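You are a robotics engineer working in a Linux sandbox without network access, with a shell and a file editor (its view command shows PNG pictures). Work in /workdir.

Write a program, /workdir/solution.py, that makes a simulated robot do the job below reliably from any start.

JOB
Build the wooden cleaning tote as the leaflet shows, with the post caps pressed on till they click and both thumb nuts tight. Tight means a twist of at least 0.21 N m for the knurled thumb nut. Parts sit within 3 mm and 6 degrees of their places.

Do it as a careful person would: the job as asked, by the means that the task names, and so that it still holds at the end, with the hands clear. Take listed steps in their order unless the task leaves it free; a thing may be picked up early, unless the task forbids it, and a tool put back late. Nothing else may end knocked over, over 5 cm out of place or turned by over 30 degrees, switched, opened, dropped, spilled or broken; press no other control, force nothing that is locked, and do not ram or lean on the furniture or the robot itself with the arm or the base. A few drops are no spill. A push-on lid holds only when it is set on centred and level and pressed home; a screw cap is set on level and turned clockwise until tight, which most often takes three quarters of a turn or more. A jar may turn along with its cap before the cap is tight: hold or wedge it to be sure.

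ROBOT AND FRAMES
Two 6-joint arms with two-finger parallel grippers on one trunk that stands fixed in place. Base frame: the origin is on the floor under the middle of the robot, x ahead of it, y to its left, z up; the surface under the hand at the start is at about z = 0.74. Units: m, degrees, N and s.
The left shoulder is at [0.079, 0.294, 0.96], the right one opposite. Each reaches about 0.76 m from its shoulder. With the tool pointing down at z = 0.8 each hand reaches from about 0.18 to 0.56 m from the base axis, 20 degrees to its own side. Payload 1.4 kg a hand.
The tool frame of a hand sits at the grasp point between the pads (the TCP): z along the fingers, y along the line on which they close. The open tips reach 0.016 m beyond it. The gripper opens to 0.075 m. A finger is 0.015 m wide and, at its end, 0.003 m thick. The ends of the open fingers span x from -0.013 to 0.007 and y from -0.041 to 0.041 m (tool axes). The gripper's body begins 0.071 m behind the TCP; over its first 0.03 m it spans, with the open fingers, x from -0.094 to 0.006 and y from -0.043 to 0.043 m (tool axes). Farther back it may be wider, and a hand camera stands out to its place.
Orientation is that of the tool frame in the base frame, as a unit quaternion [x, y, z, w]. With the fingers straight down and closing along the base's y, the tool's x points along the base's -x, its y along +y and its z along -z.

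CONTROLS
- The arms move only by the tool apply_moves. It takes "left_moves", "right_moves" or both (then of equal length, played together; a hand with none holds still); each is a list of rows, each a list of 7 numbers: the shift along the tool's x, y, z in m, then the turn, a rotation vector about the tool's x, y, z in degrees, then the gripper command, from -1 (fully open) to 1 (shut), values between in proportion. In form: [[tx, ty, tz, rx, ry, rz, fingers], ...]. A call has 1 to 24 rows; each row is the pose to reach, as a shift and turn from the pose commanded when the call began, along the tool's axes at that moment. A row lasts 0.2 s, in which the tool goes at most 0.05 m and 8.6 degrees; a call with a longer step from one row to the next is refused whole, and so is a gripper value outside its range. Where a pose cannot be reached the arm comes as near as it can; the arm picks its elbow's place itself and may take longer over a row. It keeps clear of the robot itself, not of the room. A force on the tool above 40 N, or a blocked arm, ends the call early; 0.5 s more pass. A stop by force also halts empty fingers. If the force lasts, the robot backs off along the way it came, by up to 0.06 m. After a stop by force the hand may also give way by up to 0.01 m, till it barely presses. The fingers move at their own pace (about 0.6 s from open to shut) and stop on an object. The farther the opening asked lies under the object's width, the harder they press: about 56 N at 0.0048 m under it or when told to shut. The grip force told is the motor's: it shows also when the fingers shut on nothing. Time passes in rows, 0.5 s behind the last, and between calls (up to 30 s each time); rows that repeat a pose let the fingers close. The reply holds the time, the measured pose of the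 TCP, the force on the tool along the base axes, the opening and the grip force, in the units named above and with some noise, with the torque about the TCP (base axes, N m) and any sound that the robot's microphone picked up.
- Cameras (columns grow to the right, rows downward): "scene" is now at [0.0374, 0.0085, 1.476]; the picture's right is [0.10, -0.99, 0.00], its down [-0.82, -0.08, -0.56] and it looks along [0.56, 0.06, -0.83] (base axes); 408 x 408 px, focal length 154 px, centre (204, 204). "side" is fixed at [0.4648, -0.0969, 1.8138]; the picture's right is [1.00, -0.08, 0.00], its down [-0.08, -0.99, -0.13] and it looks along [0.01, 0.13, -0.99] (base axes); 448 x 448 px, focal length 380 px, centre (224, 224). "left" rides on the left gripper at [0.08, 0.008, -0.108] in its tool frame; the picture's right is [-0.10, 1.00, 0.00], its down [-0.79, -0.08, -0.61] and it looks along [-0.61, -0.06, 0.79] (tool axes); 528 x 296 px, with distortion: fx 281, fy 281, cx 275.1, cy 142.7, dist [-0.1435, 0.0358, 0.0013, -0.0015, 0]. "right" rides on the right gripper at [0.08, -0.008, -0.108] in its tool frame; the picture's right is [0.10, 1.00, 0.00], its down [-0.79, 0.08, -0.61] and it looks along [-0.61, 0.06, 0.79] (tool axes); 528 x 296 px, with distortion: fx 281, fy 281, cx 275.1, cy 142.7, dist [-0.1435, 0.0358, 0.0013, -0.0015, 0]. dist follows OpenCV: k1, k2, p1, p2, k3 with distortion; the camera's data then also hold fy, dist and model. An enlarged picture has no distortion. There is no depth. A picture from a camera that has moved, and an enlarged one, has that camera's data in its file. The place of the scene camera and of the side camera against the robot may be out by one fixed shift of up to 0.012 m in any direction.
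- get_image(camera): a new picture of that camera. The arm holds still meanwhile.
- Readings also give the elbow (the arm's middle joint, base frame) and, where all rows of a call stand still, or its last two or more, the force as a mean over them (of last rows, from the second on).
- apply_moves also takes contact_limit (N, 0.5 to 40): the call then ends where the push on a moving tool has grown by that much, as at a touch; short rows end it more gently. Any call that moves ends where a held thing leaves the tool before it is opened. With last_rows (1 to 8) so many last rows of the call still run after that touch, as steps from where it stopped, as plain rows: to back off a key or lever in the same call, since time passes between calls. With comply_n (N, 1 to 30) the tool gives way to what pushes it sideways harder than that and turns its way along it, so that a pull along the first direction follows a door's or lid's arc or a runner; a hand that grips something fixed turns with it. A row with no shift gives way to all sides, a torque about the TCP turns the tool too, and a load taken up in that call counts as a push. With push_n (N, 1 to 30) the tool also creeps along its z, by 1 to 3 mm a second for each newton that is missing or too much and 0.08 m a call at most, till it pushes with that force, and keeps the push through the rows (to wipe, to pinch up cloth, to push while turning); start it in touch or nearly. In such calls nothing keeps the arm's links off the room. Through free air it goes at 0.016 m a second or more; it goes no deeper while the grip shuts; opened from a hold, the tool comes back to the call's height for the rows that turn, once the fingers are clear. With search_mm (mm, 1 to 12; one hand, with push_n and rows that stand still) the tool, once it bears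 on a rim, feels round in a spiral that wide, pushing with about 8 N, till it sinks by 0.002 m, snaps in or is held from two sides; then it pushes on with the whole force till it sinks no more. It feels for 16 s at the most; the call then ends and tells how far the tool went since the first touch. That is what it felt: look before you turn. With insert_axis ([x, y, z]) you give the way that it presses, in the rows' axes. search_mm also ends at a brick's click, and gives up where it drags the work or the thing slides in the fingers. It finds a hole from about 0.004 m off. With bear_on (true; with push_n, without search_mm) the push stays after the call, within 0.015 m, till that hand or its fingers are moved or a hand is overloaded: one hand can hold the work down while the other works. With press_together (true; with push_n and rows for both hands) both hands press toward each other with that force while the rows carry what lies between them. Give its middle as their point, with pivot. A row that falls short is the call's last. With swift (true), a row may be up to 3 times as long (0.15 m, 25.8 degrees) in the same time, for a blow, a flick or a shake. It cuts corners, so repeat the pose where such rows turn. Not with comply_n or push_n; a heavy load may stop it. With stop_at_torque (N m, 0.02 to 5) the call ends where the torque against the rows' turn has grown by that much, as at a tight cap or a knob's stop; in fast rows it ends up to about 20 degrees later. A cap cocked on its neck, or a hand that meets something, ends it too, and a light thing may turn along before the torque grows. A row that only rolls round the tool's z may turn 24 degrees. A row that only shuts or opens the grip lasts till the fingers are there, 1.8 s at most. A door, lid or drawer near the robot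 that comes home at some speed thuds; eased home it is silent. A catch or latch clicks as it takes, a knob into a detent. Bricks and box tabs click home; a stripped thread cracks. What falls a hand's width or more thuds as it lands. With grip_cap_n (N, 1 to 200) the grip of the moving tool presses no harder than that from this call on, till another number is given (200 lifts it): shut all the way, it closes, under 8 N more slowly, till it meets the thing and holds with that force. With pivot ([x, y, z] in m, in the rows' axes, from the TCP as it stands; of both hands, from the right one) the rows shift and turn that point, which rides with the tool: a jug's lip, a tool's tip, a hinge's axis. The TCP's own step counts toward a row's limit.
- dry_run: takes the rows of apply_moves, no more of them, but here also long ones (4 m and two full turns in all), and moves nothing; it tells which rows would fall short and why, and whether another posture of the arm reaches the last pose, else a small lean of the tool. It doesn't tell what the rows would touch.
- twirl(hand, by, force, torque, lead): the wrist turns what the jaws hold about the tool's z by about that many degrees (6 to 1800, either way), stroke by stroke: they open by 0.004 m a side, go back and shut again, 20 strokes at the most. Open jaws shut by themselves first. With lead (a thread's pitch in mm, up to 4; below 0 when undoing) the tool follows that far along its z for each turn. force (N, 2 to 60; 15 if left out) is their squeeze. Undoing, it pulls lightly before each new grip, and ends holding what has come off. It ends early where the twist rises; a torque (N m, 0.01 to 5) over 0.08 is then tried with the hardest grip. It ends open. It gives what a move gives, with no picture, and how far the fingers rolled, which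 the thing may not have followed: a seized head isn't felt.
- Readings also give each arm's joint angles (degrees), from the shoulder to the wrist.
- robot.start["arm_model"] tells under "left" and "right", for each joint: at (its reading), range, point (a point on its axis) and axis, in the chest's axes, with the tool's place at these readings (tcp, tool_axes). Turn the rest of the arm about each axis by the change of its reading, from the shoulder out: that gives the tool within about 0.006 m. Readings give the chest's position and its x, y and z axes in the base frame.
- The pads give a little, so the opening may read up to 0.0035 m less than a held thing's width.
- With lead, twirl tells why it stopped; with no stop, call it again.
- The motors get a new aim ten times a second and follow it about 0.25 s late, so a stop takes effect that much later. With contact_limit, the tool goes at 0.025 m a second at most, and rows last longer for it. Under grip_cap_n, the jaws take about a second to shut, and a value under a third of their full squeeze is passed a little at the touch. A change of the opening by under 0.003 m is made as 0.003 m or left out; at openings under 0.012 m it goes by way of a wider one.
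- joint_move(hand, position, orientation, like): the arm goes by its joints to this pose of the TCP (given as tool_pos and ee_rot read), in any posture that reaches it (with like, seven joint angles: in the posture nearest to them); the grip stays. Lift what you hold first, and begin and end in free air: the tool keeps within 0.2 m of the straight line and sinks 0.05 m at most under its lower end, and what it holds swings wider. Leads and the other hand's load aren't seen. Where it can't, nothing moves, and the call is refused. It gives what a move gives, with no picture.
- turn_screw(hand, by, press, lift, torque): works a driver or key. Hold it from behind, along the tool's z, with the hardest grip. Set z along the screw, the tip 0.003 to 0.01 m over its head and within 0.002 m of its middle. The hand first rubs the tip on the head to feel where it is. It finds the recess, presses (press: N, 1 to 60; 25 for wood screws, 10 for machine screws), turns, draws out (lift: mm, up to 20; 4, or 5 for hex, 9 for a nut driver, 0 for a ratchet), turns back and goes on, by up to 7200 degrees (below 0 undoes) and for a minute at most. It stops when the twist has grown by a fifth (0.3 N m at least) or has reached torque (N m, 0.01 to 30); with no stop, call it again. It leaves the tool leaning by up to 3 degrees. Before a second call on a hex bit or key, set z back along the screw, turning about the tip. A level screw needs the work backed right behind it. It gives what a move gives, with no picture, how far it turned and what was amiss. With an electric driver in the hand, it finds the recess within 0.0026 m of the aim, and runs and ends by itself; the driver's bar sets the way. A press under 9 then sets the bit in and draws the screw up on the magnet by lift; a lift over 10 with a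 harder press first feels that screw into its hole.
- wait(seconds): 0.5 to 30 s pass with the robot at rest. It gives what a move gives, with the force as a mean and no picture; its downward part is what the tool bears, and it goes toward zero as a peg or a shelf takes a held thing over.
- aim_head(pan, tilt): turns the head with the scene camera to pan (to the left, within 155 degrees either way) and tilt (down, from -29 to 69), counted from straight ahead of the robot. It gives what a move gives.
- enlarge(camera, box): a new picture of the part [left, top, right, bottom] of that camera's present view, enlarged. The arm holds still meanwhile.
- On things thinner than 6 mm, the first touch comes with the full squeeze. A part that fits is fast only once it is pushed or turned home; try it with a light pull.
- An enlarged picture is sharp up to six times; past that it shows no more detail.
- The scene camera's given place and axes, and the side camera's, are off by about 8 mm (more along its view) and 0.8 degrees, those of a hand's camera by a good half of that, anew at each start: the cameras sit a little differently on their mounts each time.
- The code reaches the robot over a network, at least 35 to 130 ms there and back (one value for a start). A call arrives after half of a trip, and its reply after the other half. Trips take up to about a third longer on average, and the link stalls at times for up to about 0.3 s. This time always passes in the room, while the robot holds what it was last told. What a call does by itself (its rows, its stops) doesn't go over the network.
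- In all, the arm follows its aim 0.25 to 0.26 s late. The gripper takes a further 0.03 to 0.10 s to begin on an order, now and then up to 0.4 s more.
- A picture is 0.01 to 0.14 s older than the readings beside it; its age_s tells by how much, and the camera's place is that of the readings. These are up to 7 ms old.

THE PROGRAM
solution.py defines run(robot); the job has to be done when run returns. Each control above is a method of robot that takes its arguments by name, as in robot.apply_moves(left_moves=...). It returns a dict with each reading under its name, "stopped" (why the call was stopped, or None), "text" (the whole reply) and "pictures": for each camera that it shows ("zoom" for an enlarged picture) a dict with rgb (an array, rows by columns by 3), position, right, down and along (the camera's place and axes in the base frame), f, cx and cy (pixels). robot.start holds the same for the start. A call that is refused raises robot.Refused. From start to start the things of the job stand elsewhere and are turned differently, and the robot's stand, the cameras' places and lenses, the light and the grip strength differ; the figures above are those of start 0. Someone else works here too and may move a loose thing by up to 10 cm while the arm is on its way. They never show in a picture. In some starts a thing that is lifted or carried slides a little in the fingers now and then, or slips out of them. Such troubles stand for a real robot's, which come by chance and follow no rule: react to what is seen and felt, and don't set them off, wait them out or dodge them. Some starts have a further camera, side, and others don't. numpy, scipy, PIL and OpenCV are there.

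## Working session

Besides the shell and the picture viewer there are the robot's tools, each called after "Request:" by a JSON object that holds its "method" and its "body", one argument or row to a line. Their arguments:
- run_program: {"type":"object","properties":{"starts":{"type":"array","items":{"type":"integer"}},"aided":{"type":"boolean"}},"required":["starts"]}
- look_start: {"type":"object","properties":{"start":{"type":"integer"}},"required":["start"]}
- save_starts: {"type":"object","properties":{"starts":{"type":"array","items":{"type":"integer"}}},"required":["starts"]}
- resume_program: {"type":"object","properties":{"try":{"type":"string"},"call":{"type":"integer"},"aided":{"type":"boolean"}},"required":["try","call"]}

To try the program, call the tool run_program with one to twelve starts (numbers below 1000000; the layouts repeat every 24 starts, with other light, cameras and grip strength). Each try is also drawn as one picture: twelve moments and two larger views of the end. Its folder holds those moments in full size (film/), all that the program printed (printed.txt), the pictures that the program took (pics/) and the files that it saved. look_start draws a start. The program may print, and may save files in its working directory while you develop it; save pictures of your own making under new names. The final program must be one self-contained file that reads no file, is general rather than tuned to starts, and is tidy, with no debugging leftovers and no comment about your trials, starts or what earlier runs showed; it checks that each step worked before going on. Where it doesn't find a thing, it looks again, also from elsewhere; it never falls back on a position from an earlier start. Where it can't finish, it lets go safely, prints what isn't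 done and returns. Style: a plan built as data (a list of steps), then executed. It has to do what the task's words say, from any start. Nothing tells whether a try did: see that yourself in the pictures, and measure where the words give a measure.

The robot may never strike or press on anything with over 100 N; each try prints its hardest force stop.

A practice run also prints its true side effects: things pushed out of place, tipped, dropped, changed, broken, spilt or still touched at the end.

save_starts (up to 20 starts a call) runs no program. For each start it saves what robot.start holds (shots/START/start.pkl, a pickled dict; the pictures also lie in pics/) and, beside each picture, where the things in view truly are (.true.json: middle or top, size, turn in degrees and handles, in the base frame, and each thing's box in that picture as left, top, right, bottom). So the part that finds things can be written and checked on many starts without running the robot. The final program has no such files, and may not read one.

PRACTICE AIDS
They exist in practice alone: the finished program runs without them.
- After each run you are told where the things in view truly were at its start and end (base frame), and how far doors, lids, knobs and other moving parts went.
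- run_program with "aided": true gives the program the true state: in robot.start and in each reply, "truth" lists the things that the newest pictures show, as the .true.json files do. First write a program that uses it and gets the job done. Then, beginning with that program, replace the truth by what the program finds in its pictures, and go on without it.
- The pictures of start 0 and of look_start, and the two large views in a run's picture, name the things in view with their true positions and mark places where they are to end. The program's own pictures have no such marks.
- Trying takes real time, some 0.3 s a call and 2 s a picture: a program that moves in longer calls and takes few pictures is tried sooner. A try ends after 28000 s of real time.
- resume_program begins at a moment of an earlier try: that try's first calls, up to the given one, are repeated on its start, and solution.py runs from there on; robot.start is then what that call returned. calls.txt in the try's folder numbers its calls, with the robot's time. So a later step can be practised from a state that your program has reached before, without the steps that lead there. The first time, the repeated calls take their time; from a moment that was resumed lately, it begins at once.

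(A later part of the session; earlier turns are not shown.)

```bash
cd /workdir && cat build.sh && wc -l src/* && cat src/00_head* src/70_job*
```

```text
#!/bin/bash
# usage: build.sh [extra dev files...]
cd /workdir; cat src/*.py "$@" > solution.py; python3 -m py_compile solution.py && echo built $(wc -l < solution.py)
   122 src/00_head.py
    65 src/10_kin.py
   243 src/20_shapes.py
   223 src/30_vision.py
   117 src/35_filter.py
   264 src/38_world.py
   121 src/40_space.py
   184 src/50_arm.py
   374 src/60_choose.py
   398 src/70_job.py
   294 src/75_insert.py
    68 src/80_plan.py
  2473 total
"""Builds the wooden cleaning tote with a two-armed robot.

The cameras feed one Kalman filter that holds the arms' joint errors, the
cameras' mounts and the pose of every part; it is corrected by fitting edge
models to the pictures.  The job is a list of steps (PLAN) that run() executes.
Units are metres and radians unless a name says otherwise.
"""
import itertools
from collections import Counter, namedtuple
from contextlib import contextmanager, suppress

import cv2
import numpy as np
from scipy.linalg import block_diag
from scipy.spatial import ConvexHull
from scipy.spatial.transform import Rotation

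MM = 1e-3
DEG = np.pi / 180
TABLE_Z = 0.74
UP = np.array([0.0, 0.0, 1.0])


class Trouble(Exception):
    """An attempt did not work out; the step may be tried again."""


class Blocked(Trouble):
    """The arm was stopped by the force on it."""


class OutOfReach(Trouble):
    """The arm went as far as it can, and no harm is done."""


# ---------------------------------------------------------------- geometry

def pose(p=(0, 0, 0), rot=None):
    T = np.eye(4)
    T[:3, 3] = p
    if rot is not None:
        T[:3, :3] = rot
    return T


def shift(x=0.0, y=0.0, z=0.0):
    """A translation; arrays give a stack of them."""
    p = np.stack(np.broadcast_arrays(x, y, z), -1)
    T = np.tile(np.eye(4), p.shape[:-1] + (1, 1))
    T[..., :3, 3] = p
    return T


def turn(axis, angle):
    """A rotation about the x, y or z axis; an array gives a stack of them."""
    i, j = {"x": (1, 2), "y": (2, 0), "z": (0, 1)}[axis]
    T = np.tile(np.eye(4), np.shape(angle) + (1, 1))
    T[..., i, i] = T[..., j, j] = np.cos(angle)
    T[..., j, i] = np.sin(angle)
    T[..., i, j] = -np.sin(angle)
    return T


def inverse(T):
    out = np.zeros_like(T)
    out[..., :3, :3] = np.swapaxes(T[..., :3, :3], -1, -2)
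    out[..., :3, 3] = -(out[..., :3, :3] @ T[..., :3, 3:])[..., 0]
    out[..., 3, 3] = 1
    return out


def apply(T, points):
    return points @ np.swapaxes(T[..., :3, :3], -1, -2) + (T[:3, 3] if T.ndim == 2 else T[..., None, :3, 3])


def from_twist(v):
    """The pose for a shift and a rotation vector."""
    return pose(v[:3], Rotation.from_rotvec(v[3:]).as_matrix())


def to_twist(T):
    return np.r_[T[:3, 3], Rotation.from_matrix(T[:3, :3]).as_rotvec()]


def between(A, B, share):
    return A @ from_twist(to_twist(inverse(A) @ B) * share)


def raised(T, height):
    return shift(z=height) @ T


def adjoint(T):
    """Carries a small twist from the axes of T into those of its parent."""
    A = np.zeros((6, 6))
    A[:3, :3] = A[3:, 3:] = T[:3, :3]
    A[:3, 3:] = np.cross(T[:3, 3], T[:3, :3].T).T
    return A


def heading(T):
    return np.arctan2(T[..., 1, 0], T[..., 0, 0])


def planar(T):
    """The place and the heading of a pose, without its height and its tilt."""
    return shift(T[0, 3], T[1, 3]) @ turn("z", heading(T))


def wrap(angle, period=2 * np.pi):
    return (angle + period / 2) % period - period / 2


def norm(v):
    return np.linalg.norm(v, axis=-1)


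def spread(mm, deg):
    """The covariance of a pose from its deviations along and about x, y and z."""
    return np.diag(np.r_[np.broadcast_to(mm, 3) * MM, np.broadcast_to(deg, 3) * DEG] ** 2)


# ------------------------------------------------------------------ skills

PAD = np.array([[0, 0, 8 * MM]])
HOVER = 0.045
SLOTS = [Seat("slot", "panel", None, T, fixture="rack") for T in RACK_SEATS]
SEATED = spread((0.6, 0.6, 4), (0.7, 0.7, 2))
IN_SLOT = spread((10, 1, 0.5), (3, 0.5, 1.5))
IN_GRIP, FROM_SLOT = spread((1.5, 0.3, 1.5), (0.7, 2, 0.7)), spread((1.2, 0.3, 0.6), (0.7, 0.4, 0.7))
LOOK_AROUND = [(x, y) for y in (0.09, 0.27, 0.45) for x in (0.25, 0.48)]


class Job:
    """The skills that the steps of the plan call for."""

    def __init__(self, robot):
        self.robot, self.world = robot, World()
        self.arms = [Arm(robot, self.world, side) for side in SIDES]
        self.planner = Planner(self.world, self.arms)
        self.rack_home, self.tries, self.misses = None, 0, Counter()

    def use(self, arm):
        """Parks every arm but one."""
        for other in self.arms:
            if other is not arm:
                other.park()

    def holder(self):
        return next((arm for arm in self.arms if arm.load()), None)

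    # -- looking

    def survey(self):
        """Checks what is known and looks for what is not, with the head's camera."""
        world, lens = self.world, self.robot.start["pictures"]["scene"]
        self.use(None)
        if world.head is None:
            self.robot.aim_head(pan=0, tilt=61)
        boxes = [np.add((u, v, u, v), (-0.235, -0.235, 0.235, 0.235)) * lens["f"] + lens["cx"]
                 for v in (-0.17, 0.15) for u in (-0.6, -0.2, 0.2, 0.6)]
        data = stitch([self.robot.enlarge(camera="scene", box=[round(v) for v in box])["pictures"]["zoom"]
                       for box in boxes])
        world.head = world.head or Camera(world.belief, world.floor, camera_pose(data), spread((6, 6, 9), 0.6))
        picture = Picture(data, world.head)
        if world.table_edges is None:
            world.map_table(picture)
            world.find_stand(picture)
        for thing in world.children(world.table):
            world.track(picture, thing)
        world.find_lost(picture)
        for panel in world.children(world.rack) if world.rack.known() else ():
            world.observe(picture, panel)
        if not world.base.known():
            raise Trouble("the base is not to be seen")

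    def calibrate(self):
        """Each hand's camera looks at its fingers, and at the base from postures that differ widely."""
        base = self.world.base
        for arm in self.arms:
            self.use(arm)
            views, costs = self.planner.views(arm, base.world()[:3, 3] + 0.04 * UP)
            postures, apart = backward(arm.side, views), np.full(len(views), 1.5)
            for k in range(5):
                best = np.argmax(apart - 0.3 * costs)
                apart = np.minimum(apart, norm(postures - postures[best]))
                arm.travel(views[best])
                if k == 0:
                    arm.find_fingers()
                if not self.world.track(arm.look(), base) and not base.known():
                    raise Trouble("the base is not where it was")

    def look_around(self):
        """Searches the table with the hands' cameras while anything is missing."""
        for arm, (x, y) in itertools.product(sorted(self.arms, key=lambda arm: arm.parked), LOOK_AROUND):
            if not self.world.missing():
                return
            views, costs = self.planner.views(arm, np.array([x, y * SIDES[arm.side], TABLE_Z]))
            if len(views):
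                self.use(arm)
                arm.travel(views[np.argmin(costs + RANDOM.random(len(costs)))])
                lost = self.world.missing()
                self.world.find_lost(arm.look())
                for thing in lost:
                    if thing.known() and not any(self.world.track(arm.look(), thing)
                                                 for _ in self.side_views(arm, thing) if thing.known()):
                        thing.parent = None

    def inspect(self, arm, thing):
        """Makes sure of a thing under the hand and of its neighbours; at every second miss it counts as lost."""
        world, place = self.world, thing.world()[:3, 3]
        picture = arm.look()
        root = thing if thing.parent is world.table else thing.parent
        near = [t for t in world.children(world.table) if t.kind != "leaflet" and t is not root
                and norm(t.world()[:3, 3] - place) < 0.1 + t.shape.ball()[1]]
        if False in [world.track(picture, t) for t in [root] + near]:
            raise Trouble("something has been moved")
        if thing.kind in HANDLING:
            picture = arm.look(place, thing.shape.ball()[1] + 0.02)
            if not world.observe(picture, thing, slacks=[IN_SLOT] if root is world.rack else []):
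                self.misses[thing] += 1
                if thing is root and self.misses[thing] % 2 == 0:
                    thing.parent = None
                raise Trouble(f"the {thing.kind} cannot be made out")

    def check_load(self, arm, picture=None):
        """Measures how the part sits in the fingers."""
        part = arm.load()
        if not arm.holds(HANDLING[part.kind].width):
            raise Trouble(f"the {part.kind} is not in the fingers")
        picture = picture or arm.look(part.world()[:3, 3], part.shape.ball()[1] + 0.01)
        axes = adjoint(inverse(part.T))
        creep, slide, knock = [axes @ spread((across, 0.1, along), (deg / 10, deg, deg / 10)) @ axes.T
                               for across, along, deg in ((0.3, 0.3, 0.3), (0.8, 5, 2), (6, 7, 12))]
        slide += spread((0, 0, 3), 0)
        part.loosen(creep)
        tiers = [[slide], [knock]] if part.kind == "panel" else [[slide, knock]]
        if all(self.world.observe(picture, part, slacks=slacks) is False for slacks in tiers):
            raise Trouble(f"the {part.kind} cannot be made out in the fingers")

    def side_views(self, arm, part):
        """Takes the hand's camera to places that see a part from its side, the nearest first."""
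        views, costs = self.planner.views(arm, part.world()[:3, 3])
        eyes = apply(inverse(part.world()), (views @ arm.mount)[:, :3, 3])
        costs += norm(backward(arm.side, views) - arm.tool.q) - 8 * np.minimum(np.abs(eyes[:, 1]) / norm(eyes), 0.55)
        for _ in range(min(3, len(views))):
            best = costs.argmin()
            costs += 3 * (norm(eyes - eyes[best]) < 0.15)
            arm.travel(views[best])
            yield

    def check_seat(self, arm, part, above=0.0):
        """Makes sure that a part sits in its seat; if not, it counts as loose or as lost."""
        world, expected, found = self.world, part.T, False
        for _ in itertools.chain([] if part.kind == "panel" else [None], self.side_views(arm, part)):
            picture = arm.look(part.world()[:3, 3], part.shape.ball()[1] + 0.05)
            slacks = [spread((1, 1, HANDLING[part.kind].release / MM / 2), 2)]
            if world.observe(picture, part.parent, True) and world.observe(picture, part, slacks=slacks):
                off = part.T[:3, 3] - part.seat[:3, 3]
                if norm(off[:2]) < 3 * MM and -2.5 * MM < off[2] < above + 2.5 * MM:
                    return
                found = off[2] > 0
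                if not found:
                    part.attach(part.parent, expected, SEATED)
        world.unseat(part)
        part.parent = part.parent if found else None
        raise Trouble(f"the {part.kind} is not in its seat")

    # -- taking and setting down

    def seize(self, arm, thing, grasp, opening, colour=None):
        """Goes to a thing, looks at it and shuts the fingers on it; the planner shuns that grasp from then on."""
        self.use(arm)
        arm.opening = opening
        planned = self.world.squared(thing) @ grasp
        self.planner.setbacks.append((arm.side, planned))
        arm.travel(raised(planned, HOVER))
        self.inspect(arm, thing)
        T = self.world.squared(thing) @ grasp
        if colour not in (None, thing.colour):
            raise Trouble(f"the {thing.kind} is not {colour}")
        if norm(T[:3, 3] - planned[:3, 3]) > 0.012 or norm(to_twist(inverse(T) @ planned)[3:]) > 10 * DEG:
            raise Trouble(f"the {thing.kind} stands otherwise than was thought")
        arm.settle(raised(T, HOVER - 5 * MM), PAD, 2.5 * MM, 6 * MM)
        arm.glide(raised(T, 1.5 * MM), GENTLE)
        if not arm.settle(T, PAD, 1.2 * MM, 1.2 * MM, 5) and norm(arm.miss(T, PAD)).max() > 5 * MM:
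            raise Trouble(f"the fingers do not get to the {thing.kind}")
        arm.grip(0)

    def take(self, carry, colour=None):
        world, arm, part, way = self.world, carry.arm, carry.thing, HANDLING[carry.thing.kind]
        self.seize(arm, part, carry.grasp, way.opening, colour)
        picture, shelved = arm.look(part.world()[:3, 3], part.shape.ball()[1] + 0.01), part.parent is world.rack
        doubt = FROM_SLOT if shelved and world.observe(picture, world.rack, True) else IN_GRIP
        start, before = arm.tool.world(), part.T
        off = to_twist(inverse(start) @ part.world() @ carry.grasp) * (1, 0, 1, 0, 1, 0)
        part.attach(arm.tool, from_twist(off) @ inverse(carry.hold), doubt)
        self.tries = 0
        self.check_load(arm, picture)
        if shelved:
            arm.rise(0.03, GENTLE)
            if world.observe(arm.look(), world.rack, True) is False:
                arm.glide(raised(start, -3 * MM), GENTLE)
                part.attach(world.rack, before, IN_SLOT)
                raise Trouble("the panel sticks in the rack")
        arm.rise(start[2, 3] - arm.tool.world()[2, 3] + max(way.lift, way.entry) + 5 * MM)
        self.check_load(arm)

    def let_go(self, arm, opening):
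        arm.grip(opening)
        arm.rise(HOVER + 5 * MM)

    def put_down(self, arm, spot):
        """Stands the held part on a free spot of the table."""
        part = arm.load()
        way = HANDLING[part.kind]
        if spot is None:
            raise Trouble(f"there is no free spot for the {part.kind}")
        arm.travel(raised(spot, way.lift) @ inverse(part.T))
        self.check_load(arm)
        T, foot = spot @ inverse(part.T), apply(part.T, part.shape.bounds()[0][None] * UP)
        arm.glide(raised(T, 8 * MM))
        arm.settle(raised(T, 6 * MM), np.vstack([PAD, foot]), 2 * MM, 3 * MM, 3)
        arm.follow([raised(arm.command, -arm.miss(T, foot)[0, 2] - 4 * MM)], GENTLE)
        self.world.set_down(part, part.world(), KINDS[part.kind].rests[0], 2, 3)
        self.let_go(arm, way.opening)
        if not self.world.track(arm.look(spot[:3, 3], part.shape.ball()[1] + 0.025), part):
            raise Trouble(f"the {part.kind} did not stay where it was set down")

    def empty_hand(self, seat=None, shelve=True):
        """A held panel goes back into the rack, any other part onto the table."""
        arm = self.holder()
        if arm and arm.load().kind == "panel" and shelve:
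            slots = [slot for slot in SLOTS if not self.world.occupant(slot)]
            holds = inverse(arm.load().T)[None]
            Shelving(self, arm, min(slots, key=lambda slot: self.planner.placings(arm, slot, holds)[0][0])).run()
        elif arm:
            self.use(arm)
            self.put_down(arm, self.planner.ferry(arm.load(), seat, arm)[1])

    def move_aside(self, part, depth=0):
        """Sets a part on a free spot, after moving whatever keeps the hand from it."""
        carry, spot = self.planner.ferry(part)
        if spot is None:
            self.make_way(part, depth)
            return self.move_aside(part, depth + 1)
        self.take(carry)
        self.put_down(carry.arm, spot)

    def make_way(self, part, depth=0):
        if depth > 3:
            raise Trouble(f"there is no way to get at a {part.kind}")
        thing, area = self.planner.hindrance(part)
        with self.planner.keeping_free(area):
            if thing is self.world.base:
                self.bring_base(SEATS)
            else:
                self.move_aside(thing, depth + 1)

    def lay_out(self, seats):
        self.empty_hand()
        hemmed_in = self.planner.hemmed_in(seats)
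        for part in sorted(hemmed_in, key=lambda part: self.planner.easiest_pick(part).cost):
            self.move_aside(part)
        if hemmed_in:
            self.bring_base(seats)

    def haul(self, fixture, haul, opening, handle=None):
        """Clears the way for the base or the rack and moves it."""
        arm = haul.arm
        with self.planner.keeping_free(outline(fixture.shape, haul.path)):
            self.empty_hand()
            for part in haul.blockers:
                self.move_aside(part)
        self.seize(arm, handle or fixture, inverse(handle.T) @ haul.grasp if handle else haul.grasp, opening)
        self.drag(arm, fixture, haul.path[1:])
        self.let_go(arm, opening)
        self.world.set_down(fixture, fixture.world(), fixture.rest, 3, 2)
        if not self.world.track(arm.look(), fixture):
            fixture.parent = None
            raise Trouble(f"the {fixture.kind} is not where it was set down")

    def drag(self, arm, fixture, path):
        """Leads a gripped fixture through some poses, watching it: it trails the hand and may turn in the fingers."""
        world, start = self.world, arm.tool.world()
        lead = raised(start, 4 * MM if fixture is world.base else 0)
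        arm.settle(lead, PAD, 4 * MM, 1.5 * MM, 5)
        attitude, sag, level = inverse(planar(start)) @ start, arm.command @ inverse(arm.aim(lead)), lead[2, 3]
        for goal in path:
            for _ in range(4):
                grasp = inverse(planar(fixture.world())) @ planar(arm.tool.world())
                lead = raised(planar(goal) @ inverse(planar(fixture.world())) @ lead, level - arm.tool.world()[2, 3])
                if np.isinf(arm.space().reach(lead)) or norm(lead[:3, 3] - arm.tool.world()[:3, 3]) > 0.09:
                    raise Trouble(f"the {fixture.kind} has to be gripped anew")
                arm.follow([sag @ arm.aim(lead)], STEADY)
                world.set_down(fixture, planar(arm.tool.world()) @ inverse(grasp), fixture.rest, 4, 3)
                fixture.loosen(spread(1.5, 1))
                if world.track(arm.look(), fixture) is False:
                    raise Trouble(f"the {fixture.kind} does not come along")
                if norm(outline(fixture.shape, fixture.world()) - outline(fixture.shape, goal)).max() < 0.015:
                    break
            else:
                raise Trouble(f"the {fixture.kind} sticks")
        arm.glide(planar(arm.tool.world()) @ attitude, GENTLE)

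    def draw_rack_near(self):
        if not self.world.rack.known():
            raise Trouble("the rack is not to be seen")
        if self.rack_home is None:
            self.rack_home = self.world.rack.world()
            self.planner.reserved = [footprint(self.world.rack)]
        haul, handle = self.planner.rack_haul()
        if haul:
            self.haul(self.world.rack, haul, HANDLING["panel"].opening, handle)

    def put_rack_back(self):
        def astray():
            off = inverse(self.rack_home) @ self.world.rack.world()
            return norm(off[:2, 3]) > 0.036 or abs(wrap(heading(off), np.pi)) > 15 * DEG

        if astray():
            self.haul(self.world.rack, self.planner.rack_return(self.rack_home), RAIL_OPENING)
        if astray():
            raise Trouble("the rack is not back in its place")

    def bring_base(self, seats):
        haul = self.planner.base_haul([seat for seat in seats if not self.world.occupant(seat)])
        if haul:
            self.haul(self.world.base, haul, PILLAR_OPENING)

    # -- putting in

    def candidates(self, seat):
        """The parts that may go into a seat, the nearest first; only one, if that has stuck on its way in."""
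        place = (self.world.base.world() @ seat.T)[:2, 3]
        parts = sorted(self.planner.loose(seat.kind, seat.colour), key=lambda t: norm(t.world()[:2, 3] - place))
        if not parts:
            for part in self.planner.loose(seat.kind):
                part.colour = None
            raise Trouble(f"no {seat.name} is to be seen")
        return parts[:1] if norm(parts[0].world()[:2, 3] - place) < 0.01 else parts

    def fetch(self, seat):
        """Takes a part for a seat, by way of a free spot if no arm can well bring one straight there."""
        if all(np.isinf(self.planner.seat_costs(arm, seat)).all() for arm in self.arms):
            self.bring_base(SEATS)
        carry, spot = self.planner.supply(seat, self.candidates(seat))
        if np.isinf(carry.cost):
            if seat.kind == "panel":
                self.draw_rack_near()
                self.bring_base(SEATS)
            else:
                self.make_way(self.candidates(seat)[0])
            carry, spot = self.planner.supply(seat, self.candidates(seat))
        if spot is not None:
            self.take(carry)
            self.put_down(carry.arm, spot)
            carry = self.planner.carry(seat, self.candidates(seat))
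        if np.isinf(carry.cost):
            raise Trouble(f"no {seat.kind} can be brought to its place")
        self.take(carry, seat.colour)

    def install(self, seat):
        """Puts a part in; one that has twice not gone in is set down and gripped anew."""
        arm = self.holder()
        if self.world.occupant(seat):
            return self.check_seat(min(self.arms, key=lambda arm: arm.parked), self.world.occupant(seat))
        if arm and (self.tries >= 2 or np.isinf(self.planner.placings(arm, seat, inverse(arm.load().T)[None])[0][0])):
            self.empty_hand(seat)
        if not self.holder():
            self.fetch(seat)
        self.tries += 1
        INSERTIONS.get(seat.kind, Insertion)(self, self.holder(), seat).run()

    def tighten(self, seat):
        if not self.world.occupant(seat):
            self.install(seat)
        Tightening(self, seat).run()

    # -- after trouble

    def lose(self, part):
        """A part that has left the fingers right over a slot or a seat is looked for there first."""
        world, place = self.world, part.world()[:2, 3]
        part.parent = None
        for seat in SLOTS + SEATS:
            over = norm((world.fixture(seat).world() @ seat.T)[:2, 3] - place) < 5 * MM
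            if over and seat.kind == part.kind and not world.occupant(seat):
                part.seat = seat.T
                part.attach(world.fixture(seat), raised(seat.T, 5 * MM * (seat.kind in ("cap", "nut"))), SEATED)
                if seat.kind == "cap":
                    world.unseat(part)

    def back_off(self):
        """Lifts the hands clear; a part that is well in the fingers stays there."""
        for arm in self.arms:
            if not arm.parked:
                part = arm.load()
                if part and not arm.holds(HANDLING[part.kind].width):
                    self.lose(part)
                if arm.opening == 0 and not arm.load():
                    arm.grip(arm.gap() + 0.016)
                arm.rise(np.clip(TABLE_Z + 0.24 - arm.tool.world()[2, 3], 0, 0.15))

    def recover(self):
        """Backs off and finds again whatever has gone missing."""
        self.back_off()
        if self.world.missing():
            self.survey()
            self.look_around()

    def open_hands(self):
        """Lets go of what can be neither put in nor put away."""
        for arm in self.arms:
            if arm.opening == 0:
                for part in self.world.children(arm.tool):
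                    part.parent = None
                self.let_go(arm, arm.gap() + 0.016)
```

```bash
cd /workdir && cat src/38_world*
```

```text
# ------------------------------------------------------------------- world

# A way to rest on the table: the pose, and the turn about the vertical after which it looks the same.
Rest = namedtuple("Rest", "T period")
Kind = namedtuple("Kind", "shape count colours rests")
ON_SIDE = turn("x", 90 * DEG)
KINDS = {
    "base": Kind(base_shape(), 1, ["wood"], [Rest(np.eye(4), np.pi)]),
    "leaflet": Kind(leaflet_shape(), 1, ["white"], [Rest(turn("y", 28 * DEG), 2 * np.pi)]),
    "rack": Kind(rack_shape(), 1, ["blue", "yellow", "brown"], [Rest(np.eye(4), np.pi)]),
    "bar": Kind(bar_shape(), 1, ["brown"], [Rest(shift(z=7 * MM), np.pi), Rest(shift(z=13 * MM) @ ON_SIDE, np.pi)]),
    "post": Kind(post_shape(), 4, ["wood"],
                 [Rest(shift(z=40 * MM), np.pi / 2), Rest(shift(z=12 * MM) @ ON_SIDE, np.pi)]),
    "nut": Kind(nut_shape(), 2, ["yellow"], [Rest(shift(z=7.5 * MM), 0), Rest(shift(z=14 * MM) @ ON_SIDE, np.pi)]),
    "cap": Kind(cap_shape(), 4, ["brown"], [Rest(shift(z=11 * MM), 0), Rest(shift(z=14 * MM) @ ON_SIDE, 2 * np.pi)]),
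    "panel": Kind(panel_shape(), 7, ["white", "blue", "yellow"],
                  [Rest(shift(z=37 * MM), np.pi), Rest(shift(z=2 * MM) @ ON_SIDE, np.pi)]),
}
GOOD_SCORE, NEW_SCORE, SURE_SCORE = 0.42, 0.58, 0.72


def resting_spread(T, mm, deg):
    """The covariance of a thing that may slide and turn on the table, in its own axes."""
    axes = adjoint(pose(rot=T[:3, :3].T))
    return axes @ spread((mm, mm, 0.2), (0.2, 0.2, deg)) @ axes.T


def footprint(thing):
    return apply(thing.world(), thing.shape.corners())[:, :2]


class Thing(Frame):
    """A part or a fixture.  Its parent is the table, the rack, the base or a tool; None while it is lost."""

    def __init__(self, belief, kind, shape):
        super().__init__(belief, None, np.eye(4), spread(0, 0))
        self.kind, self.shape = kind, shape
        self.colour, self.seat = None, None
        self.rest = KINDS[kind].rests[0] if kind in KINDS else None

    def known(self):
        return self.parent is not None and (not isinstance(self.parent, Thing) or self.parent.known())


class World:
    """What stands where, and the means to find that out from pictures."""

    def __init__(self):
        self.belief = Belief()
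        self.floor = Frame(self.belief, None, np.eye(4), spread(0, 0))
        self.table = Frame(self.belief, self.floor, shift(z=TABLE_Z), spread((0, 0, 3), 0))
        self.things = [Thing(self.belief, name, kind.shape) for name, kind in KINDS.items() for _ in range(kind.count)]
        self.stand = Thing(self.belief, "stand", STAND)
        self.stand.parent = self.floor
        self.things.append(self.stand)
        self.base, self.rack = self.all("base")[0], self.all("rack")[0]
        self.head = self.table_edges = None
        self.vacated = []
        for panel, seat in zip(self.all("panel"), RACK_SEATS):
            panel.seat = seat
            panel.attach(self.rack, panel.seat, spread((2, 0.7, 0.3), (1.5, 0.3, 1)))

    def all(self, kind):
        return [thing for thing in self.things if thing.kind == kind]

    def children(self, parent):
        return [thing for thing in self.things if thing.parent is parent]

    def fixture(self, seat):
        return self.all(seat.fixture)[0]

    def occupant(self, seat):
        return next((part for part in self.children(self.fixture(seat)) if part.seat is seat.T), None)

    def whole(self, thing):
        """The shape of a thing together with the parts that sit in it."""
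        shape = Shape(thing.shape.core / MM)
        for part, T in [(thing, np.eye(4))] + [(child, child.seat) for child in self.children(thing)]:
            shape.include(part.shape, T)
        return shape

    def screens(self, picture, but=()):
        back = inverse(picture.camera.world())
        return [(t.shape, back @ t.world()) for t in self.things if t.known() and t not in but]

    def set_down(self, thing, T, rest, mm, deg):
        """Notes that a thing rests on the table, at the place and heading of T."""
        thing.rest = rest
        T = planar(T) @ rest.T
        thing.attach(self.table, T, resting_spread(T, mm, deg if rest.period else 0.1))

    def squared(self, thing):
        """The pose in which to grip a thing.

        A panel that leans outwards jams in its slot and lifts the rack; so it is gripped leaning a little inwards.
        """
        if thing.parent is not self.rack:
            return thing.world()
        slot, lean = thing.seat[1, 3], turn("x", np.sign(thing.seat[1, 3]) * 1.2 * DEG)
        return (self.rack.world() @ shift(thing.T[0, 3], slot, 0.016) @ lean @ shift(z=thing.T[2, 3] - 0.016)
                @ turn("z", heading(thing.T) - wrap(heading(thing.T), np.pi)))

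    def unseat(self, part):
        """Notes that a part is loose where it is."""
        part.attach(self.table, inverse(self.table.world()) @ part.world(), spread((1.5, 1.5, 2.5), 2))

    def fit(self, picture, thing, whole=False, slack=0):
        T, cov, _ = self.belief.relative(thing, picture.camera)
        if whole:
            return Fit(picture, self.whole(thing), T, cov + slack, self.screens(picture, [thing] + self.children(thing)))
        return Fit(picture, thing.shape, T, cov + slack, self.screens(picture, [thing]))

    def judge(self, fit, match, thing):
        """Whether a match is the thing: by its colour and its room, and a panel has not climbed in the fingers."""
        colours = KINDS[thing.kind].colours
        if isinstance(thing.parent, Tool):
            likely = thing.kind != "panel" or (inverse(fit.T) @ match.T)[2, 3] < 4.5 * MM
        else:
            likely = bool(self.children(thing)) or (fit.colour(match.T, colours) in colours + [None]
                                                    and fit.room(match.T, self.base.shape) > 0)
        return match.score > GOOD_SCORE and match.evidence > 12 and likely

    def observe(self, picture, thing, whole=False, slacks=()):
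        """Corrects a thing from a picture: True if it is there, False if not, None if its place is hidden.

        While the fit is poor, it is tried with each of the slacks added to the thing's covariance.
        """
        best = None
        for slack in (0, *slacks):
            fit = self.fit(picture, thing, whole, slack)
            if fit.visible(fit.T, 100)[2] < 60:
                return None
            match = fit.best()
            if match and self.judge(fit, match, thing) and fit.surprise(match) < 50:
                if best is None or match.evidence > 1.12 * best.evidence:
                    best, needed = match, slack
            if best and best.score > (0.85 if isinstance(thing.parent, Tool) else SURE_SCORE):
                break
        if best:
            thing.loosen(needed)
            self.belief.update(thing, picture.camera, best)
            if thing.parent in (self.table, self.rack):
                thing.colour = fit.colour(best.T, KINDS[thing.kind].colours) or thing.colour
        return best is not None

    def track(self, picture, thing):
        """Observes a thing on the table, allowing for a nudge; it counts as lost if its place is plainly empty."""
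        length = np.ptp(footprint(thing), axis=0).max() / MM
        slacks = [resting_spread(thing.T, mm, 8 if thing.rest.period else 0) for mm in (7, max(7, length / 5))]
        seen = self.observe(picture, thing, True, slacks)
        if seen is False:
            if self.fit(picture, thing, True).share() < 0.5:
                return None
            self.vacated.append((thing.kind, thing.world()[:2, 3]))
            thing.parent = None
        return seen

    def missing(self):
        return [thing for thing in self.things if thing.parent is None and thing.kind != "leaflet"]

    def seeds(self, picture, kind, height, cell):
        """Places on the table where the picture has the colours of a kind and no known thing explains them."""
        patches = cv2.connectedComponents(picture.painted(KINDS[kind].colours))[1][::3, ::3]
        u, patches = np.argwhere(patches)[:, ::-1] * 3.0, patches[patches > 0]
        if not len(u):
            return []
        camera, rays = inverse(self.table.world()) @ picture.camera.world(), picture.rays(u)
        fall = np.minimum(rays @ camera[2, :3], -1e-3)[:, None]
        places, below = (apply(camera, rays * (z - camera[2, 3]) / fall)[:, :2] for z in (height, 0))
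        ok = self.on_table(places, -0.015) & (np.bincount(patches, self.on_table(below)) > 0.3 * np.bincount(patches))[patches]
        ok &= picture.shows(rays * -camera[2, 3] / fall, self.screens(picture), 2 * MM)
        _, index, counts = np.unique(np.floor(places[ok] / cell), axis=0, return_inverse=True, return_counts=True)
        area = (3 * camera[2, 3] / picture.f) ** 2
        return [places[ok][index.ravel() == k].mean(0) for k in np.argsort(-counts)[:40]
                if counts[k] * area > 0.15 * min(cell, 0.04) ** 2]

    def believable(self, fit, match, thing):
        """Whether a match may be a lost thing; where one was missed before, it has to be a plain one."""
        place = (fit.picture.camera.world() @ match.T)[:2, 3]
        doubt = any(kind == thing.kind and norm(place - old) < 0.04 for kind, old in self.vacated)
        return (match.score > (SURE_SCORE if doubt and not self.children(thing) else NEW_SCORE)
                and self.on_table(place, -0.02) and self.judge(fit, match, thing)
                and (thing is self.rack or fit.room(match.T) > 4 * MM and fit.colour(match.T, ()) is not None))

    def find(self, picture, thing, rest):
        """Searches a whole picture for a lost thing that rests on the table in a given way."""
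        size = thing.shape.ball()[1]
        cell, step = np.clip(size / 2.2, 0.016, 0.05), 15 * DEG if size > 0.06 else 30 * DEG
        period, before = 100 * DEG if thing.kind == "leaflet" else rest.period or step, thing.T
        yaws = heading(before) + np.arange(-period / 2, period / 2, step)
        shape, screens, tried = self.whole(thing), self.screens(picture), []
        for seed, yaw in itertools.product(self.seeds(picture, thing.kind, rest.T[2, 3], cell), yaws):
            self.set_down(thing, shift(*seed) @ turn("z", yaw), rest, 0.6 * cell / MM, 0.4 * step / DEG)
            fit = Fit(picture, shape, *self.belief.relative(thing, picture.camera)[:2], screens)
            twists, score = fit.search(150)
            tried += [(score, fit, twist, fit.T @ from_twist(twist)) for twist in twists[:1]]
        found, done = [], np.zeros((0, 8, 3))
        for _, fit, twist, T in sorted(tried, key=lambda t: -t[0]):
            corners = apply(T, shape.corners())
            if len(done) < 16 and (norm(done - corners).max(1) > 4 * MM).all():
                done, match = np.vstack([done, [corners]]), fit.best([twist])
                found += [match] if match and self.believable(fit, match, thing) else []
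        thing.parent, thing.T = None, before
        if found:
            match = max(found, key=lambda match: match.evidence * match.score)
            self.set_down(thing, picture.camera.world() @ match.T @ inverse(rest.T), rest, 30, 10)
            self.belief.update(thing, picture.camera, match)
            self.track(picture, thing)
        return bool(found)

    def find_lost(self, picture):
        for way in (0, 1):
            for name, kind in KINDS.items():
                for thing in self.all(name):
                    if thing.parent is None and way < len(kind.rests) and not self.find(picture, thing, kind.rests[way]):
                        break

    def map_table(self, picture):
        """Notes the outline of the grey table top."""
        grid = np.stack(np.meshgrid(np.arange(0.25, 0.6, 2 * MM), np.arange(-0.7, 0.7, 2 * MM), TABLE_Z), -1)[:, :, 0]
        u = picture.project(apply(inverse(picture.camera.world()), grid))
        light, hues = sample(picture.rgb, u).mean(2), sample(picture.hues(), u)
        grey = (np.abs(hues) < (0.13, 0.06)).all(2) & (u > 0).all(2) & (u < picture.size).all(2)
        grey &= light > 0.6 * np.median(light[grey])
        grey = cv2.morphologyEx(np.uint8(grey), cv2.MORPH_OPEN, np.ones((9, 9)))
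        # Things may part the top into patches; those that come near the middle belong to it.
        patches = cv2.connectedComponents(grey)[1]
        sizes = np.bincount(patches[grey > 0])
        own = [k for k in np.unique(patches[(grey > 0) & (np.abs(grid[..., 1]) < 0.42)]) if sizes[k] > 300]
        self.table_edges = ConvexHull(grid[np.isin(patches, own)][:, :2]).equations

    def find_stand(self, picture):
        """Places the stand by the nearest long edge, so that the gap to the parts beside it is rightly known."""
        fit = self.fit(picture, self.stand)
        for plainest, nearer in itertools.product(fit.search()[0][:1], np.arange(24, -1, -1) * MM):
            match = fit.refine(plainest - np.r_[nearer, np.zeros(5)], (1.5, 1, 1))
            if match and match.score > NEW_SCORE:
                self.stand.loosen(spread((30, 0, 0), 0))
                return self.belief.update(self.stand, picture.camera, match)

    def on_table(self, places, margin=0.0):
        """Whether places (x, y) lie over the table; for its nearest and farthest strip, the next seen part decides."""
        x, y = places[..., 0], places[..., 1]
        seen = np.stack([np.clip(x, 0.26 + max(margin, 0), 0.56), y, np.ones_like(y)], -1)
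        return ((seen @ self.table_edges.T).max(-1) < -margin) & (x > 0.15) & (x < 0.8)


def stitch(tiles):
    """One picture out of enlarged parts of the same view."""
    f = tiles[0]["f"]
    spans = np.array([[(-t["cx"], -t["cy"]), np.subtract(t["rgb"].shape[1::-1], (t["cx"], t["cy"]))] for t in tiles])
    spans = spans * f / np.array([t["f"] for t in tiles])[:, None, None]
    corner, size = spans[:, 0].min(0), tuple((spans[:, 1].max(0) - spans[:, 0].min(0)).astype(int))
    total, weight = np.zeros((*size[::-1], 3), np.float32), np.full((*size[::-1], 1), 1e-6, np.float32)
    for tile, span in zip(tiles, spans):
        scale = f / tile["f"]
        warp = np.c_[np.eye(2) * scale, span[0] - corner + (scale - 1) / 2]
        share = np.outer(*(np.bartlett(n) + 1e-3 for n in tile["rgb"].shape[:2])).astype(np.float32)
        share = cv2.warpAffine(share, warp, size)[..., None]
        total += share * cv2.warpAffine(tile["rgb"], warp, size, flags=cv2.INTER_CUBIC, borderMode=cv2.BORDER_REPLICATE)
        weight += share
    return {**tiles[0], "rgb": total / weight, "cx": -corner[0], "cy": -corner[1]}
```

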